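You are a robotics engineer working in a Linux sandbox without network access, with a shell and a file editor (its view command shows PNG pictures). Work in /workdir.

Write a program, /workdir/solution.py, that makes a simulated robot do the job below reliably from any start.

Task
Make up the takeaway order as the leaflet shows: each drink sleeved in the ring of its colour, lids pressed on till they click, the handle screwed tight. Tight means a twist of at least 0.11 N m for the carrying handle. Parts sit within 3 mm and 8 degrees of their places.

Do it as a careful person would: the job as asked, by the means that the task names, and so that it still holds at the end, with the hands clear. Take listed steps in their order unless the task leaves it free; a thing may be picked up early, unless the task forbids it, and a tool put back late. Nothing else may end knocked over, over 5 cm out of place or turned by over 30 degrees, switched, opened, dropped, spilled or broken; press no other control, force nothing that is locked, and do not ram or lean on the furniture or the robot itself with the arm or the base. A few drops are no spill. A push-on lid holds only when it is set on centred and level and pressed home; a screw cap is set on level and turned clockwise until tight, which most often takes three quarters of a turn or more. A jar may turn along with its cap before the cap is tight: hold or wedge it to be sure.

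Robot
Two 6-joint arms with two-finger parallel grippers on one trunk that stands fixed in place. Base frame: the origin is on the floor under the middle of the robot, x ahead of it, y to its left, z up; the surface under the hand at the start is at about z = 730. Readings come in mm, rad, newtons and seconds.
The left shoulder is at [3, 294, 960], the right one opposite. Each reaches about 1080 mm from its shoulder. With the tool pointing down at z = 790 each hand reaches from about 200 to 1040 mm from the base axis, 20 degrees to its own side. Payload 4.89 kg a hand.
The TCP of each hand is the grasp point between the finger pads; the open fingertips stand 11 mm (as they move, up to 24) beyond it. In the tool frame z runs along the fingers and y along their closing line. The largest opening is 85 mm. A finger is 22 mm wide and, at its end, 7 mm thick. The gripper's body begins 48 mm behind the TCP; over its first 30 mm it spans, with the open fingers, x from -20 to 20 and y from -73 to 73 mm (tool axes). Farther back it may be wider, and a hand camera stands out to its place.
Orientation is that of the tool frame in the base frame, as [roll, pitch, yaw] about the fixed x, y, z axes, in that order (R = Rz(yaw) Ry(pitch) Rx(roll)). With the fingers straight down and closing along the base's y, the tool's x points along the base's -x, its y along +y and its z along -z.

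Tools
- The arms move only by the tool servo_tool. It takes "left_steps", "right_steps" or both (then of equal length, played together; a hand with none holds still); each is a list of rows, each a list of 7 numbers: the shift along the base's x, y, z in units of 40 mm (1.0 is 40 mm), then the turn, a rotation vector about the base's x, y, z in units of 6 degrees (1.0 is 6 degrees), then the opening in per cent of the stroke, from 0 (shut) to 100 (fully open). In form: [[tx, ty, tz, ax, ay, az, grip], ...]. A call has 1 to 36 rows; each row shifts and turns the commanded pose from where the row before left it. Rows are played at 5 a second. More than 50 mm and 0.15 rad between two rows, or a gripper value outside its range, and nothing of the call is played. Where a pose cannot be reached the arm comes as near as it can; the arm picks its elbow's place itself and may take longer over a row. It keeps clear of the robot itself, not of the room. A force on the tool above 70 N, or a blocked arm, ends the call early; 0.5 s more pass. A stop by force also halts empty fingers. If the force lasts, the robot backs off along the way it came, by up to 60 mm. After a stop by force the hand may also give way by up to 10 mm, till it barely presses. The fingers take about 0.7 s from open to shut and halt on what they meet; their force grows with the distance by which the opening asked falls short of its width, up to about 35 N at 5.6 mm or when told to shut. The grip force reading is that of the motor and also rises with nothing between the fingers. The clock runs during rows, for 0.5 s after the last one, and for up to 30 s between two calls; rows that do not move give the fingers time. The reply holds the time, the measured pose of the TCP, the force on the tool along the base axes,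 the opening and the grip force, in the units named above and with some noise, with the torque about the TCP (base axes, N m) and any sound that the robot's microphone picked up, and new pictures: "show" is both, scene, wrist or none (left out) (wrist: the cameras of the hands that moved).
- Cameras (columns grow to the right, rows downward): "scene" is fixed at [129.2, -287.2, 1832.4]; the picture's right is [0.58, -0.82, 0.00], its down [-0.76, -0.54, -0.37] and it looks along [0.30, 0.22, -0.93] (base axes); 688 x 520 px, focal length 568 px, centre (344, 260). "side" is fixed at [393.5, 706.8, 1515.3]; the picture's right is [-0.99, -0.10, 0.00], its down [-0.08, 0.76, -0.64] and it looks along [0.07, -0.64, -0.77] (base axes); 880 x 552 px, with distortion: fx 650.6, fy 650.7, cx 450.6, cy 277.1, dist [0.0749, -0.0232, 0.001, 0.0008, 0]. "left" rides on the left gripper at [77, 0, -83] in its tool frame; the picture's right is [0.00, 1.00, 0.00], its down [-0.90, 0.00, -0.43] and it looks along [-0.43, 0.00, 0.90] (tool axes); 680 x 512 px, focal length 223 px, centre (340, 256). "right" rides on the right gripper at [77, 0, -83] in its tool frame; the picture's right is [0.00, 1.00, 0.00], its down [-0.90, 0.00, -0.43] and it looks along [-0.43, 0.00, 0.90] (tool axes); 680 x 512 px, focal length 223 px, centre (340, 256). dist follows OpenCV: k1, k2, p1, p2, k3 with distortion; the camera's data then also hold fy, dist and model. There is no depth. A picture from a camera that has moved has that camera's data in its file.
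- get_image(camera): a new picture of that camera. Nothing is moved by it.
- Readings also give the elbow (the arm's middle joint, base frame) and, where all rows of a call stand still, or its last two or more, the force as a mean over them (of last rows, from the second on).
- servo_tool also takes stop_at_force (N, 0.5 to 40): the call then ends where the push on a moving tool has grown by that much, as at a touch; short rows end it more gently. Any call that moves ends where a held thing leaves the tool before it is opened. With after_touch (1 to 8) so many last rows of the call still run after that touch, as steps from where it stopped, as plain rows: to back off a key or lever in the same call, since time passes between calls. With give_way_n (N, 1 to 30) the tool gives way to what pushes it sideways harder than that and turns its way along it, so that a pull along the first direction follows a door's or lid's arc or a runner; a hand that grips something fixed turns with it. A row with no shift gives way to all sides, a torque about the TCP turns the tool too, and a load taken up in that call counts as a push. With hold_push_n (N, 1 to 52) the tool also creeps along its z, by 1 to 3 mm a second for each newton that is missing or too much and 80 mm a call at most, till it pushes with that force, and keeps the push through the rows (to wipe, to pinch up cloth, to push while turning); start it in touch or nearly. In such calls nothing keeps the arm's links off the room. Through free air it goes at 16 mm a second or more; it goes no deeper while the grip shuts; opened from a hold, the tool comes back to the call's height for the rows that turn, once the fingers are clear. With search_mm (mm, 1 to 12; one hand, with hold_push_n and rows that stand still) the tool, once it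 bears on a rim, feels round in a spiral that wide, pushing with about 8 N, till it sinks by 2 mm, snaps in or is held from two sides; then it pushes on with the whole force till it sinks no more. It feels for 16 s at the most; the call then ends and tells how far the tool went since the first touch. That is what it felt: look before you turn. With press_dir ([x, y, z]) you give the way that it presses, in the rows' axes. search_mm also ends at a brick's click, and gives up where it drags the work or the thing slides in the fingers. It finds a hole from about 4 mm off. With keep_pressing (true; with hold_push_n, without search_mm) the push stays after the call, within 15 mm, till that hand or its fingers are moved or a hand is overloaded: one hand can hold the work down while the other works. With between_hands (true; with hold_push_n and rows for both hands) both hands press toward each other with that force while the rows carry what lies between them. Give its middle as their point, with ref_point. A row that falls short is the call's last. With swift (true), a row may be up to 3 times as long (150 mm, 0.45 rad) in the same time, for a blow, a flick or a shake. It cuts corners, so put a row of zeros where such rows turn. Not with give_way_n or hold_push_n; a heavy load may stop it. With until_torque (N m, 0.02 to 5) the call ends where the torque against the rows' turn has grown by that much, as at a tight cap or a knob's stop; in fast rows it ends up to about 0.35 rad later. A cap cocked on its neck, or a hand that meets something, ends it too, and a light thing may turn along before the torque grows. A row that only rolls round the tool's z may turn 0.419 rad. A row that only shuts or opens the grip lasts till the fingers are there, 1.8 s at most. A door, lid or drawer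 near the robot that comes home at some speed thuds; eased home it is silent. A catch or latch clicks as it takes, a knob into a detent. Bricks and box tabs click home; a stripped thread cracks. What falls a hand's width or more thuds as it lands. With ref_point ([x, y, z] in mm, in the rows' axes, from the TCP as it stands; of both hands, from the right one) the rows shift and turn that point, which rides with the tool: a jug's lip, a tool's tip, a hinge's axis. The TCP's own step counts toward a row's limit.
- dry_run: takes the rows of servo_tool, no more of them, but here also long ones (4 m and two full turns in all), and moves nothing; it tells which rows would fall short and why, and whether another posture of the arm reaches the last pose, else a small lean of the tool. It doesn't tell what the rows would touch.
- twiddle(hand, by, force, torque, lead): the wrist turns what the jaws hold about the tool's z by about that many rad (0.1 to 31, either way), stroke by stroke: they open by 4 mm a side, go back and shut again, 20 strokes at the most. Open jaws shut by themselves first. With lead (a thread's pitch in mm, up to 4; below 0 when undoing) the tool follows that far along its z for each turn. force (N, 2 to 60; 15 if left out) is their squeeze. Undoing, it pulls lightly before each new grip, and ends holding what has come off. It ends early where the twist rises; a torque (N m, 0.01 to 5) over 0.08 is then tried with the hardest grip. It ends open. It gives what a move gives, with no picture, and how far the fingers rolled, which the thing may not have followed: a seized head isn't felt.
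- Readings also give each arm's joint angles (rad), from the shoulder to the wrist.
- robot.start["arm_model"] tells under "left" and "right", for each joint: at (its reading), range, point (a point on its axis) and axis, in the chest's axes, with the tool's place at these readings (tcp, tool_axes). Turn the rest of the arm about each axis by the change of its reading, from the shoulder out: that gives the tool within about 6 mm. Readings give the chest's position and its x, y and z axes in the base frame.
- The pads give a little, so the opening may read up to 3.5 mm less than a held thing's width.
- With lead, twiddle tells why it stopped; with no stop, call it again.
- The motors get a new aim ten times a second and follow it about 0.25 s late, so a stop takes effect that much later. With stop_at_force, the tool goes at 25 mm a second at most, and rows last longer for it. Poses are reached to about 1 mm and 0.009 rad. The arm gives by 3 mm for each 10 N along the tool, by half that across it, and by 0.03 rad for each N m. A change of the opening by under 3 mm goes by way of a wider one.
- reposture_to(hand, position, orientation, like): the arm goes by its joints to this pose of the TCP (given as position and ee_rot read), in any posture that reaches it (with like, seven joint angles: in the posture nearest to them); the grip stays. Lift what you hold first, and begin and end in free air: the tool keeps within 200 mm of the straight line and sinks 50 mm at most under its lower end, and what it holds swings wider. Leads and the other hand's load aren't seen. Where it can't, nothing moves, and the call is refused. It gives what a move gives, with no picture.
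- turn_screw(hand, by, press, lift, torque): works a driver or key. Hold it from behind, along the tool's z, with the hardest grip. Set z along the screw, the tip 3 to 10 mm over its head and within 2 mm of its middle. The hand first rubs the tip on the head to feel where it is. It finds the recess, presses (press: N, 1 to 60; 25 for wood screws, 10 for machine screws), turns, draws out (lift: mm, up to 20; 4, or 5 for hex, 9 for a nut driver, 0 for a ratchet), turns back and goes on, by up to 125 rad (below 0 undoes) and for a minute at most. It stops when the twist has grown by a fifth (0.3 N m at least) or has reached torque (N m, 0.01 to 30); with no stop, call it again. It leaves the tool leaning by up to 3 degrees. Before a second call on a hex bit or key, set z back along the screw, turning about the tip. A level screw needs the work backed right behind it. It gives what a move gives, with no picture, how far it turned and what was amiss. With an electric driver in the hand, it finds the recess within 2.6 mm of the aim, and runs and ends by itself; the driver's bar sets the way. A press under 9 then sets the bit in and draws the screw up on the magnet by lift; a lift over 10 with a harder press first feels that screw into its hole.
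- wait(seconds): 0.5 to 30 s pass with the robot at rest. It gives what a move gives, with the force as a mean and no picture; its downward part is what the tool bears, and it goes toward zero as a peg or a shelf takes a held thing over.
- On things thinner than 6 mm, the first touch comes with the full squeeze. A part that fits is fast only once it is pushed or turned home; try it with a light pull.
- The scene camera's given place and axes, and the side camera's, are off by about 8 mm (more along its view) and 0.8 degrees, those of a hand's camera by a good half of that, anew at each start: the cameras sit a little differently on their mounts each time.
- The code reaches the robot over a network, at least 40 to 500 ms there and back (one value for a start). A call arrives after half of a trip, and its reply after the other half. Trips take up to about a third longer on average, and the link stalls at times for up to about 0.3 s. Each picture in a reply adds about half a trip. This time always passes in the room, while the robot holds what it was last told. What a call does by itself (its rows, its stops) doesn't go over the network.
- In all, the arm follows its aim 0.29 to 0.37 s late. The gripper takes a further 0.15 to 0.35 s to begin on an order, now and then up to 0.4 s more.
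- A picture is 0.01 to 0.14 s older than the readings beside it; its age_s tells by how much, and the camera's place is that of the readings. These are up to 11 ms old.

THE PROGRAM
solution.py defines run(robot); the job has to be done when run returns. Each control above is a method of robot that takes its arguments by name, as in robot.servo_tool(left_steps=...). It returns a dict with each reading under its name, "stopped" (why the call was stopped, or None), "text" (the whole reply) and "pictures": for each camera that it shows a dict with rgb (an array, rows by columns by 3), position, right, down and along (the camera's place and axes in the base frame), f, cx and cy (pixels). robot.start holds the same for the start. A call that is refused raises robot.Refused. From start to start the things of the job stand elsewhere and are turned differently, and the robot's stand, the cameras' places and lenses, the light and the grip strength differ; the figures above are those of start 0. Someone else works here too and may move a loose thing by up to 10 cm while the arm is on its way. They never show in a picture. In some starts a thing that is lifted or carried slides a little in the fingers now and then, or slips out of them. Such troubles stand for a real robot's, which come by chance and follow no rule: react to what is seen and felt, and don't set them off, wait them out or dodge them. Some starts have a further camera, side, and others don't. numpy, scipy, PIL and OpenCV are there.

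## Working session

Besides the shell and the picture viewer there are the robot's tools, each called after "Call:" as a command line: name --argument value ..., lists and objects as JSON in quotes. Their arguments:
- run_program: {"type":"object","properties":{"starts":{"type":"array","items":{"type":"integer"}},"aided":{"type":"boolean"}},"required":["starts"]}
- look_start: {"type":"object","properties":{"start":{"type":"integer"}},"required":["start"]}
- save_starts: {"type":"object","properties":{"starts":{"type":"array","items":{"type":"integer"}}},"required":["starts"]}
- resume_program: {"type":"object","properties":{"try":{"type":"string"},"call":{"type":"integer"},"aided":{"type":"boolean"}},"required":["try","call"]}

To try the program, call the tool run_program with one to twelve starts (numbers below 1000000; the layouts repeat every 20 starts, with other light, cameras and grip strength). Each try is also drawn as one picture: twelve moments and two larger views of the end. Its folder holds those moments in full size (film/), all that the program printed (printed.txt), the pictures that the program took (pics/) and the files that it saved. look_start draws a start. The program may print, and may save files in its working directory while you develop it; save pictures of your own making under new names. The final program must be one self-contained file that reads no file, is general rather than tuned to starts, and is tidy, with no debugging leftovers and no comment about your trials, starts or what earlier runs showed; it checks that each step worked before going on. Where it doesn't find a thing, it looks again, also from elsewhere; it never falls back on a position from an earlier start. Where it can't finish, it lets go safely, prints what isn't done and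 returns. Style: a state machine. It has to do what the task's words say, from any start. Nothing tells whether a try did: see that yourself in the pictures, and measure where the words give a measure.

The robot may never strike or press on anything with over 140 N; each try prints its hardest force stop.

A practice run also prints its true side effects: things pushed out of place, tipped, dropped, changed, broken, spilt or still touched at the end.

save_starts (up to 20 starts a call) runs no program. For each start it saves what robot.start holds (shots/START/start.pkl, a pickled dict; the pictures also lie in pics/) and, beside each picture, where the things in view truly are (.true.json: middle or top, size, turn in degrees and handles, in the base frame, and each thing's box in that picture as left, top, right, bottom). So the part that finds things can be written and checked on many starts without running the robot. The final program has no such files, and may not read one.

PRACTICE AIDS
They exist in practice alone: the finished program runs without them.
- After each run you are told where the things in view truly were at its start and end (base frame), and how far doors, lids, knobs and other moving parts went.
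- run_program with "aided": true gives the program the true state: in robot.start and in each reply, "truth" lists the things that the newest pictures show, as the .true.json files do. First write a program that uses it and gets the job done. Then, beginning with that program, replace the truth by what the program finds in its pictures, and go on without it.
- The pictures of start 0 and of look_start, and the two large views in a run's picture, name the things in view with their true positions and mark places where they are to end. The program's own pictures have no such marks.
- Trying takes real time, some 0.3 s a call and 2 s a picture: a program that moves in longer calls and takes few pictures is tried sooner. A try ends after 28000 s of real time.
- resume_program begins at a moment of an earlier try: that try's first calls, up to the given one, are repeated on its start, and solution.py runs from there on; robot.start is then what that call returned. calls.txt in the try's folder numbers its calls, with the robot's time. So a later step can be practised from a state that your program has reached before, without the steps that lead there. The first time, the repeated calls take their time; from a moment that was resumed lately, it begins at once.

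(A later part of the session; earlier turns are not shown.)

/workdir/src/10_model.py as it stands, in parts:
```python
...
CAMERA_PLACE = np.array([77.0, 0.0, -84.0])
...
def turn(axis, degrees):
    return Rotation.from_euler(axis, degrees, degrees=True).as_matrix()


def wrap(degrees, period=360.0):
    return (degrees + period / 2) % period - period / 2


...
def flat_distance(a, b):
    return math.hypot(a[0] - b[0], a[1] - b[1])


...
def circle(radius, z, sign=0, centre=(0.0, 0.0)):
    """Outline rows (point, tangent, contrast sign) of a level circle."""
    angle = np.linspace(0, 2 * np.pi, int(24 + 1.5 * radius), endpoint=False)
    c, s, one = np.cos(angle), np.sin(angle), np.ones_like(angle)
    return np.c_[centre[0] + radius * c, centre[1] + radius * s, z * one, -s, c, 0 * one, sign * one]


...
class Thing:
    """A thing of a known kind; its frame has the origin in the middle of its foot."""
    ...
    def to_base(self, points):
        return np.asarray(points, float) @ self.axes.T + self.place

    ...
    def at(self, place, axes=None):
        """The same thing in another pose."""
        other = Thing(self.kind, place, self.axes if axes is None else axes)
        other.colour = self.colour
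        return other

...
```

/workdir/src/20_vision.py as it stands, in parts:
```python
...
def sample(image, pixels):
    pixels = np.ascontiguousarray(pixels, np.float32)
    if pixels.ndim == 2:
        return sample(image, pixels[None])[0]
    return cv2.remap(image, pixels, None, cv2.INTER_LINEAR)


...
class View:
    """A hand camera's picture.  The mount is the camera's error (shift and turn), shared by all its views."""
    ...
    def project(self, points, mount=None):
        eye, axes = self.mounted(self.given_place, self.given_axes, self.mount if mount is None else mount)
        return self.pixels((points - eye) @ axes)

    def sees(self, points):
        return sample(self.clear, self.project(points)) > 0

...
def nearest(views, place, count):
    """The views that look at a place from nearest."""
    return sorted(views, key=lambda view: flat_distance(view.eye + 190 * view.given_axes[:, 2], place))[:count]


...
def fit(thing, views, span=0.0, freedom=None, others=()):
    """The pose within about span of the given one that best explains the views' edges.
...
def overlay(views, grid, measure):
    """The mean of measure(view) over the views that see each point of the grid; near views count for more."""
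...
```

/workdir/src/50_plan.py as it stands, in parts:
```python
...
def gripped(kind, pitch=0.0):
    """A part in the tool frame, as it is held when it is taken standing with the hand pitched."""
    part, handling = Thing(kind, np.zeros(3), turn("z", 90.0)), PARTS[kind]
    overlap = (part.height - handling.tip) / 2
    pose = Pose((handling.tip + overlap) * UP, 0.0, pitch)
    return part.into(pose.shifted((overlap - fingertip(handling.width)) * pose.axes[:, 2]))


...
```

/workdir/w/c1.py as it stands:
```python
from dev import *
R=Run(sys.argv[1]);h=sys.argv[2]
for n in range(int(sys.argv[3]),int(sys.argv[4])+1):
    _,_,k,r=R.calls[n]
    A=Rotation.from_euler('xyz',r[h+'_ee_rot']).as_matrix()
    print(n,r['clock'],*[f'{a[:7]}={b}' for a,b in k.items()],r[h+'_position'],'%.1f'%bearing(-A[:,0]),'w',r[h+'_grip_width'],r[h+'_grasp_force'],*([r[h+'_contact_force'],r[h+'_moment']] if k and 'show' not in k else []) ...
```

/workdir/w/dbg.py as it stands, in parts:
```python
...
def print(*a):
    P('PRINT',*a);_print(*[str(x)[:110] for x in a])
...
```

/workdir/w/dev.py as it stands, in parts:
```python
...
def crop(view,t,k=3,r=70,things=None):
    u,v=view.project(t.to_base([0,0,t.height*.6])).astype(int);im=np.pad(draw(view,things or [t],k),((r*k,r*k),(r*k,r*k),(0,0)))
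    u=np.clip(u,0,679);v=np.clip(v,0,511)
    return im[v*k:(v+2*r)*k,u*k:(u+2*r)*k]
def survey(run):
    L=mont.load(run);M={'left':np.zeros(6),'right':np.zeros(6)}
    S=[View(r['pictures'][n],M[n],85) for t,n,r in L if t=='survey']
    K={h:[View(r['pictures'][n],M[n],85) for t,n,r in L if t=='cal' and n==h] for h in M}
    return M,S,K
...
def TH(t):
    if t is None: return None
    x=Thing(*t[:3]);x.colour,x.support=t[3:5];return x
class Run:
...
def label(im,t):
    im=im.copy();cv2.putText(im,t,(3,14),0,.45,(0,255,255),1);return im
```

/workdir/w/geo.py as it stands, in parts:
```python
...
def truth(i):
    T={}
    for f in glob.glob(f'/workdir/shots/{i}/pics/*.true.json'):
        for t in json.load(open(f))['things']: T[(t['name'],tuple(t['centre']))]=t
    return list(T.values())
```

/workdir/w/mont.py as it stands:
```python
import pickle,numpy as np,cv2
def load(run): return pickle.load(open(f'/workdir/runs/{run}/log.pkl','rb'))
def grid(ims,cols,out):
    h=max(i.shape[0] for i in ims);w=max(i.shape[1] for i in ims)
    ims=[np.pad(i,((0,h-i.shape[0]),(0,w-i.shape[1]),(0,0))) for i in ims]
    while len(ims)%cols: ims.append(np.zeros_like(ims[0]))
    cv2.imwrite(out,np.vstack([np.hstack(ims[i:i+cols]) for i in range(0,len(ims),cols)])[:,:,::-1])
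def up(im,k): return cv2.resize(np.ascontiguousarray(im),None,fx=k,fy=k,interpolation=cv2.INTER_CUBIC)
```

```bash
cd /workdir/w && python3 c1.py 011_start52 left 392 443 | grep "hold"; grep -h "take done" ../runs/011_start52/out.txt | cut -c1-100; grep -h "=====" ../runs/011_start52/out.txt | cut -c1-30 | tr '\n' ' '; grep -h "sight pot" ../runs/011_start*/out.txt | sed 's/.*sup//'
cat > t9.py <<'E'
from dev import *
CAL=pickle.load(open('cals.pkl','rb'));ims=[]
for s in (28,23):
    M,S,K=survey(f'006_start{s}');m,cp,ca,lp,la=CAL[s]
    for h in M: M[h][:]=m[h]
    c=Thing('carrier',cp,ca);V=K['left']+K['right']
    for (u,v),z in (((122,32),15),((-122,-32),15),((0,70),21),((0,-70),21)):
        x,y=np.meshgrid(np.arange(-25,25,1/6),np.arange(25,-25,-1/6));G=c.to_base(np.dstack([x+u,y+v,0*x+z]))
        im=np.moveaxis(overlay(V,G,lambda v:np.moveaxis(sample(v.rgb,v.project(G)),-1,0)),0,-1);im=np.clip(im*130/np.median(im),0,255).astype(np.uint8).copy()
        for k in range(0,300,30):
            for j in range(0,300,30): cv2.circle(im,(k,j),1,(255,255,0) if (k,j)!=(150,150) else (255,0,0),-1)
        ims.append(im)
mont.grid(ims,4,'a.png')
E
python3 t9.py
```

```text
400 763.0 hold_pu=4.0 until_t=0.15 [746.5, 125.6, 877.1] -72.5 w 33.5 28.6 [2.2, -1.5, 4.0] [-0.02, 0.11, 0.02]  
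401 766.9 hold_pu=4.0 until_t=0.15 [746.4, 125.5, 876.8] -168.3 w 33.5 28.4 [2.4, -0.5, 3.8] [0.06, 0.02, 0.15]  
408 783.0 hold_pu=4.0 until_t=0.15 [746.8, 125.3, 877.6] 133.7 w 33.4 29.3 [-0.9, 0.4, 0.6] [0.06, -0.02, -0.12] row 4 ( 
414 799.2 hold_pu=4.0 until_t=0.25 [746.1, 125.4, 876.8] 103.7 w 33.6 28.8 [3.0, 1.9, 4.7] [0.04, -0.06, 0.69]  
421 815.4 hold_pu=4.0 until_t=0.15 [746.4, 124.5, 875.3] -72.1 w 33.3 28.9 [0.2, -0.4, 3.2] [-0.02, 0.0, 0.58]  
422 819.1 hold_pu=4.0 until_t=0.15 [746.1, 124.8, 874.1] -161.9 w 33.9 28.8 [0.8, 0.9, 3.4] [0.04, 0.0, 0.58]  
431 836.4 hold_pu=4.0 until_t=0.15 [746.7, 124.7, 874.4] 137.0 w 34.2 29.2 [1.1, -1.4, 0.0] [-0.15, 0.01, -0.2] row 3 ( 
438 851.6 hold_pu=4.0 until_t=0.25 [746.2, 124.3, 874.9] 103.1 w 33.7 29.0 [0.2, -0.6, 4.7] [-0.01, 0.02, 0.59]  
[161 309] take done [529.5  70.3 818.7] yaw -2 pitch -0 w 10.2 18.6 foot 33.6
[253 457] take done [528.4  71.  819.4] yaw -6 pitch 0 w 10.1 17.1 foot 35.9
[269 485] take done [527.8  -9.3 818.7] yaw -4 pitch -0 w 10.1 18.8 foot 34.4
[286 517] take done [513.6 399.8 796.4] yaw 10 pitch -0 w 35.3 17.2 foot 28.9
[301 545] take done [579.7 444.7 797. ] yaw 93 pitch 0 w 35.7 17.7 foot 29.9
[323 583] take done [ 538.6 -295.9  796.6] yaw -46 pitch -0 w 35.6 17.1 foot 29.5
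[343 620] take done [ 509.5 -403.5  795.8] yaw -15 pitch -0 w 35.4 16.6 foot 28.9
[364 659] take done [ 639.6 -210.3  892.9] yaw -38 pitch 0 w 33.8 17.1 foot 29.5
[156 298] ===== left biscuit [ [247 445] ===== left biscuit [ [264 476] ===== left biscuit [ [278 503] ===== left pot [513. [295 533] ===== left pot [580. [318 572] ===== right pot [ 53 [337 605] ===== right pot [ 51 [358 646] ===== left handle [   0.96 d [ 2.7 -0.7  7.8] w 43.1
 0.99 d [ 1.8 -0.1  8. ] w 43.1
 1.00 d [-1.3  0.6  7.2] w 44.6
 0.98 d [-1.1  0.1  7.2] w 44.5
 0.96 d [-2.4 -0.5  6.5] w 43.3
 0.97 d [ 2.7 -0.1  9.2] w 43.2
 0.98 d [ 1.8 -1.   8. ] w 43.5
 0.98 d [-1.7  0.3  6.9] w 43.1
 0.99 d [ 2.3 -0.2  6.4] w 43.8
 0.99 d [ 1.5 -0.7  6.8] w 44.0
 0.98 d [-1.4  0.2  7.7] w 43.6
 0.99 d [-1.5  0.4  8. ] w 43.8
```

View /workdir/w/a.png

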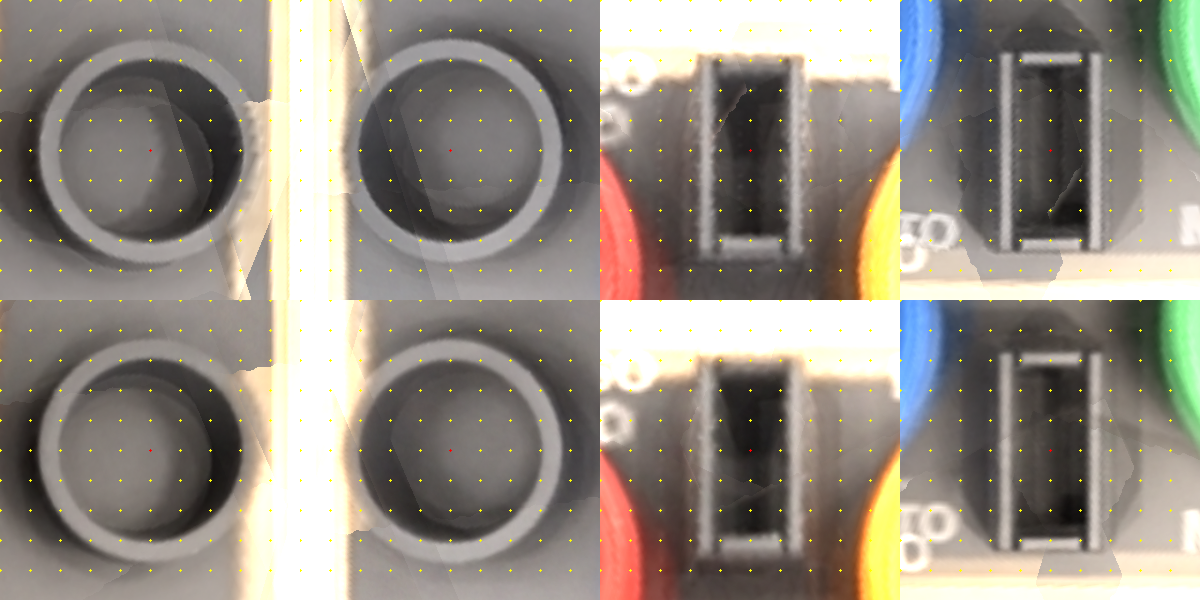

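```bash
cd /workdir/w && cat > t10.py <<'E'
from dev import *
ims=[];C=[]
for r in ('011_start40','011_start42','011_start52'):
    R=Run(r);J=[(f,json.load(open(f))) for f in sorted(glob.glob(R.dir+'/pics/*[t].json'))]
    for _,n,w,ids,a,b,o in R.fits:
        if w=='approach' and a[0]=='biscuit':
            h=ids[0][1];rr=R.calls[n][3];A=Rotation.from_euler('xyz',rr[h+'_ee_rot']).as_matrix();e=rr[h+'_position']+A@CAMERA_PLACE
            f,p=min(J,key=lambda j:np.linalg.norm(j[1]['position']-e));d=np.linalg.norm(p['position']-e)
            tr=min((t for t in geo.truth(int(r[-2:])%20) if 'bisc' in t['name']),key=lambda t:flat_distance(t['centre'],b[1]))
            print(r,n,f[-14:],round(d),b[1],'%.1f %.2f'%(TH(b).yaw,b[4]),'from',a[1],'%.1f'%TH(a).yaw,tr['centre'],tr['yaw'])
            if d<8:
                p['rgb']=cv2.imread(f[:-4]+'png')[:,:,::-1];v=View(p,R.mounts[h],ids[0][2]);t=Thing('biscuit',[*tr['centre'][:2],735],turn('z',tr['yaw']))
                ims.append(label(crop(v,t,5,40,[TH(b)]),f'{r[-3:]} {n}'))
mont.grid(ims[:6],3,'a.png')
E
python3 t10.py
```

```text
011_start40 40 053_right.json 1 [422.58 -61.89 735.  ] 89.5 0.77 from [423.36 -62.12 735.  ] 91.9 [425.0, -62.0, 761.0] -96.0
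011_start40 75 096_right.json 1 [ 405.64 -141.41  735.  ] 87.6 0.60 from [ 415.58 -140.91  735.  ] 88.3 [417.0, -141.0, 761.0] -96.0
011_start40 100 126_right.json 1 [ 414.87 -140.94  735.  ] 80.2 0.67 from [ 416.42 -142.18  735.  ] 79.0 [417.0, -141.0, 761.0] -96.0
011_start42 42 /055_left.json 1 [531.2   50.15 735.  ] 78.2 0.73 from [536.95  48.98 735.  ] 78.9 [538.0, 49.0, 761.0] -96.0
011_start42 44 /057_left.json 0 [529.32  50.24 735.  ] 78.1 0.69 from [531.2   50.15 735.  ] 78.2 [538.0, 49.0, 761.0] -96.0
011_start42 134 /163_left.json 1 [535.3   49.02 735.  ] 73.8 0.75 from [536.22  48.43 735.  ] 73.9 [538.0, 49.0, 761.0] -96.0
011_start42 162 /194_left.json 0 [549.54 118.81 735.  ] 91.9 0.43 from [545.16 127.75 735.  ] 94.2 [546.0, 128.0, 761.0] -96.0
011_start42 187 /222_left.json 1 [566.33 123.71 735.  ] 77.5 0.65 from [551.02 127.59 735.  ] 79.8 [546.0, 128.0, 761.0] -96.0
011_start42 189 /224_left.json 0 [565.25 123.88 735.  ] 77.3 0.57 from [566.33 123.71 735.  ] 77.5 [546.0, 128.0, 761.0] -96.0
011_start42 214 /251_left.json 1 [549.72 127.1  735.  ] 79.6 0.74 from [550.13 126.9  735.  ] 81.0 [546.0, 128.0, 761.0] -96.0
011_start52 158 /193_left.json 0 [528.76  70.14 735.  ] 87.6 0.90 from [529.37  70.   735.  ] 86.6 [530.0, 70.0, 761.0] -90.0
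011_start52 249 /291_left.json 0 [528.89  70.59 735.  ] 84.5 0.89 from [529.16  70.25 735.  ] 81.9 [530.0, 70.0, 761.0] -90.0
011_start52 266 /310_left.json 0 [528.51  -9.29 735.  ] 85.4 0.76 from [529.94 -10.58 735.  ] 83.5 [530.0, -10.0, 761.0] -90.0
```

View /workdir/w/a.png

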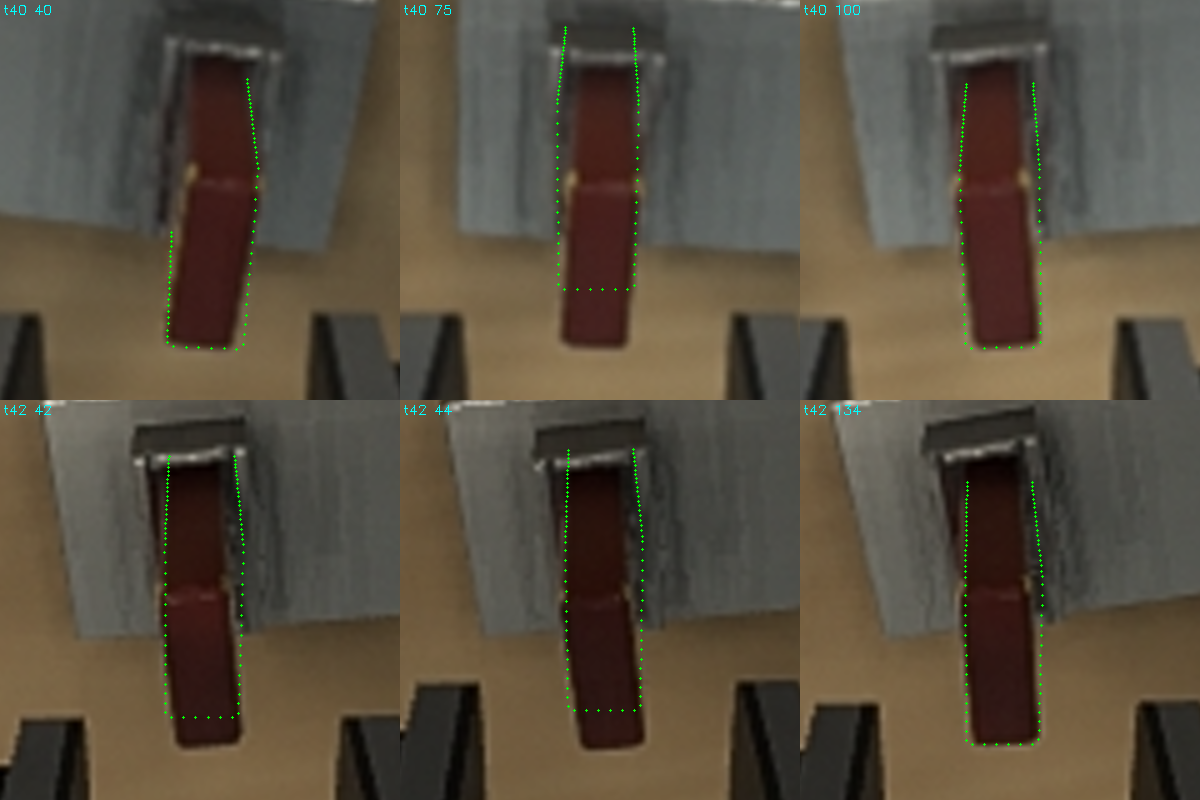

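```bash
cd /workdir/w && cat > t11.py <<'E'
from dev import *
CAL=pickle.load(open('cals.pkl','rb'));ims=[]
print([t for t in geo.truth(0) if 'bisc' in t['name']][0])
for s in (21,23,28):
    M,S,K=survey(f'006_start{s}');m,cp,ca,lp,la=CAL[s]
    for h in M: M[h][:]=m[h]
    tr=[t for t in geo.truth(s%20) if 'bisc' in t['name']][0];t=Thing('biscuit',[*tr['centre'][:2],735],turn('z',tr['yaw']))
    V=[v for v in S+K['left']+K['right'] if v.sees(t.to_base([[0,0,52]]))[0]]
    V.sort(key=lambda v:(t.place-v.eye)@v.given_axes[:,2])
    for v in V[:4]: ims.append(crop(v,t,4,40))
mont.grid(ims,4,'a.png')
E
python3 t11.py
```

```text
{'name': 'wrapped biscuit', 'centre': [425.0, -62.0, 761.0], 'size': [10.0, 26.0, 52.0], 'yaw': -96.0, 'tilt': 0, 'foot_top_z': [735.0, 787.0], 'box': [265, 0, 278, 10]}
```

View /workdir/w/a.png

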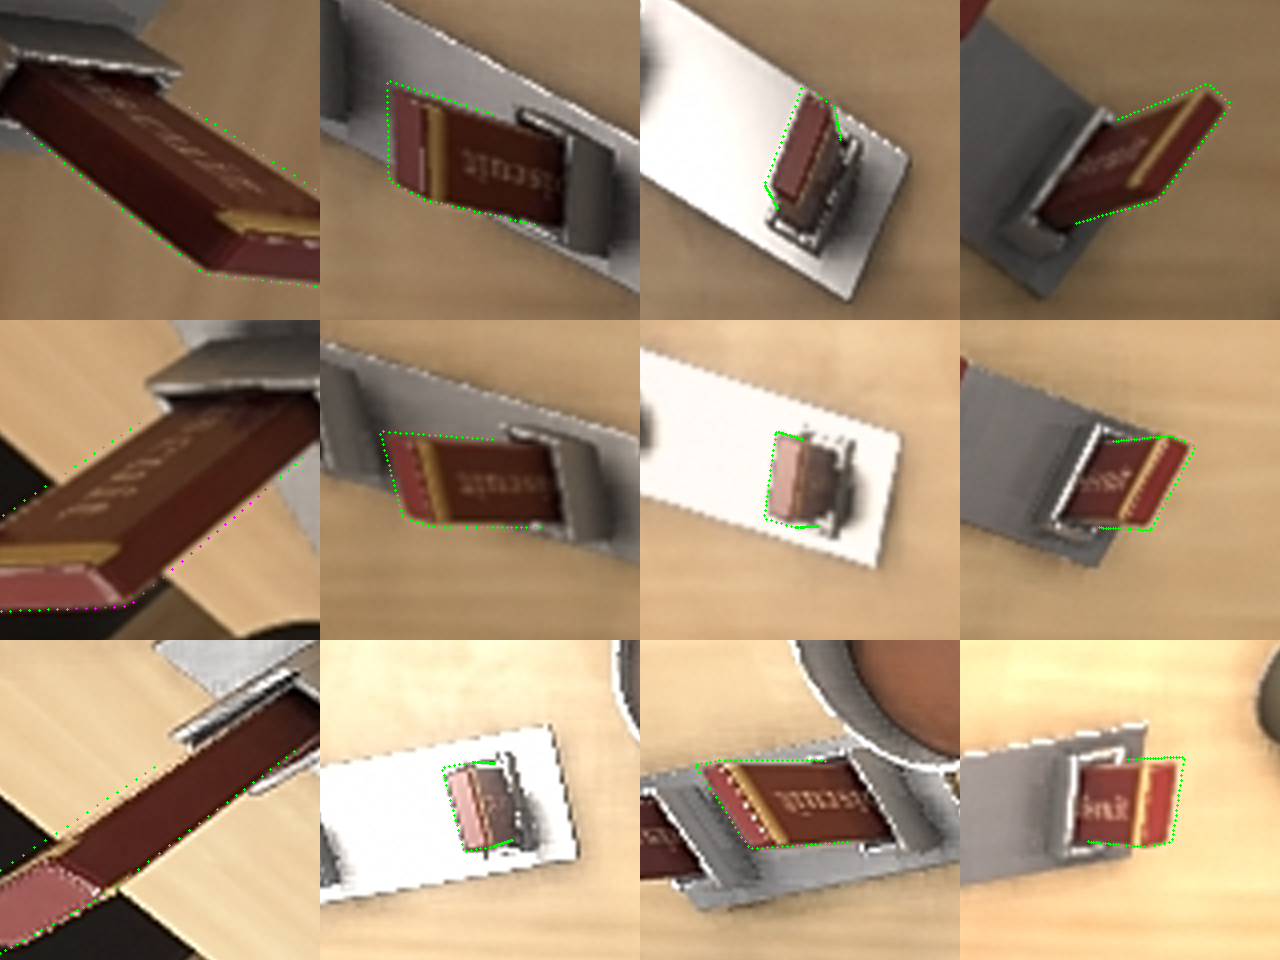

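```bash
cd /workdir/w && cat > t12.py <<'E'
import dev
from dev import *
CAL=pickle.load(open('cals.pkl','rb'));C=[]
for s in range(20,30):
    M,S,K=survey(f'006_start{s}');m,cp,ca,lp,la=CAL[s]
    for h in M: M[h][:]=m[h]
    for tr in [t for t in geo.truth(s%20) if 'bisc' in t['name']]:
        t=Thing('biscuit',[*tr['centre'][:2],735],turn('z',tr['yaw']));C.append((t,nearest(S,t.place,4)+[v for v in K['left']+K['right'] if v.sees(t.to_base([[0,0,52]]))[0]]))
for B in ((10,26,52),(9,26,52),(8.5,26,52),(8,26,52),(7.5,26,52),(8.2,25.5,52),(8.2,25,52),(8.2,25.5,51.5),(8.2,25.5,51),(8.2,26,51.5)):
    dev.BISCUIT=B;F=[(t,fit(t,V,2)) for t,V in C];print(B,'%.3f'%np.mean([f.support for t,f in F]),np.std([np.r_[f.place-t.place,wrap(f.yaw-t.yaw)] for t,f in F],0))
E
python3 t12.py; python3 - <<'E'
from dev import *
L=mont.load('007_start0');M=np.array([-1.26,-2.23,6.35,0.07,0.31,-0.06]);ims=[]
for tag,h,p,o,pl,ax in L:
    if tag.startswith('biscuit') and 'pre' not in tag:
        v=View(p,M,o);t=gripped('biscuit');t=t.at(pl+ax@t.place,ax@t.axes);ims.append(crop(v,t,4,50))
mont.grid(ims,3,'a.png')
E
```

```text
(10, 26, 52) 0.695 [0.61 0.59 0.   2.85]
(9, 26, 52) 0.787 [0.64 0.61 0.   1.74]
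(8.5, 26, 52) 0.813 [0.63 0.55 0.   1.35]
(8, 26, 52) 0.831 [0.57 0.51 0.   1.22]
(7.5, 26, 52) 0.833 [0.55 0.51 0.   1.22]
(8.2, 25.5, 52) 0.857 [0.54 0.49 0.   1.05]
(8.2, 25, 52) 0.870 [0.55 0.48 0.   1.12]
(8.2, 25.5, 51.5) 0.856 [0.52 0.47 0.   1.09]
(8.2, 25.5, 51) 0.851 [0.5  0.48 0.   1.08]
(8.2, 26, 51.5) 0.829 [0.56 0.49 0.   1.16]
```

View /workdir/w/a.png

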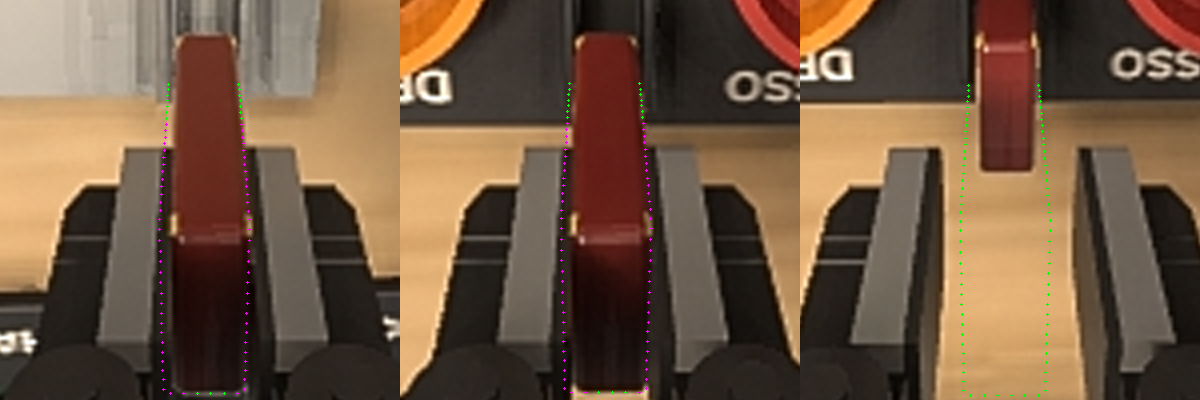

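```bash
cd /workdir/w && python3 - <<'E'
from dev import *
R=Run('011_start40')
for a,b in ((125,134),(163,173),(202,212),(268,276)):
    for n in range(a,b+1):
        r=R.calls[n][3];print(r['right_position'],end=' ')
    print()
for n in range(163,174):
    r=R.calls[n][3];print(np.degrees(r['right_joint angles']),r['right_ee_rot'])
E
```

```text
[567.1, -176.3, 795.1] [567.5, -176.3, 784.3] [567.6, -174.9, 784.6] [566.9, -175.3, 785.8] [567.6, -176.1, 784.0] [566.6, -175.3, 784.0] [566.8, -175.5, 785.3] [567.7, -176.3, 785.2] [566.9, -175.6, 784.0] [567.3, -175.6, 781.5] 
[631.7, -178.5, 796.5] [631.1, -177.6, 784.3] [631.8, -178.5, 784.2] [631.9, -178.4, 785.2] [631.8, -178.6, 784.0] [631.0, -177.7, 784.8] [631.9, -178.5, 784.8] [630.6, -178.4, 784.9] [631.9, -178.5, 784.7] [631.3, -178.0, 784.5] [630.8, -177.2, 781.5] 
[631.5, -177.8, 796.0] [634.7, -175.2, 783.7] [633.8, -173.4, 784.8] [634.7, -174.5, 784.9] [633.2, -174.2, 785.1] [635.0, -174.1, 783.8] [633.8, -173.6, 785.9] [634.6, -174.6, 784.7] [634.2, -174.7, 784.4] [633.4, -173.6, 784.7] [633.3, -173.6, 781.9] 
[631.3, -178.9, 795.3] [629.9, -178.6, 785.4] [631.4, -179.1, 785.6] [630.7, -178.2, 784.1] [630.1, -179.4, 785.3] [630.5, -178.1, 785.0] [632.0, -178.2, 785.2] [630.9, -179.1, 784.9] [630.6, -180.4, 775.3] 
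[ 10.49  32.89   0.   102.22 134.82  90.18 -45.09] [3.14, -0.007, -2.171]
[ 10.6   34.09   0.   102.5  136.31  90.18 -44.98] [3.14, -0.007, -2.171]
[ 10.43  33.98   0.   102.9  136.99  89.9  -45.21] [3.141, 0.002, -2.171]
[ 10.43  33.92   0.   102.9  136.88  89.9  -45.21] [3.141, 0.002, -2.171]
[ 10.49  34.21   0.   102.5  136.31  90.18 -45.09] [3.14, -0.007, -2.171]
[ 10.6   33.98   0.   102.5  136.19  90.18 -44.98] [3.14, -0.007, -2.171]
[ 10.43  33.92   0.   102.9  136.88  89.9  -45.21] [-3.141, 0.002, -2.171]
[ 10.49  33.98   0.   102.67 136.31  90.18 -45.09] [3.14, -0.007, -2.171]
[ 10.6   33.98   0.   102.9  137.22  90.41 -44.98] [-3.133, -0.002, -2.171]
[ 10.43  33.98   0.   102.79 136.59  89.78 -45.21] [3.138, 0.0, -2.171]
[ 10.49  34.32   0.   102.9  136.99  89.9  -45.09] [3.138, 0.0, -2.171]
```

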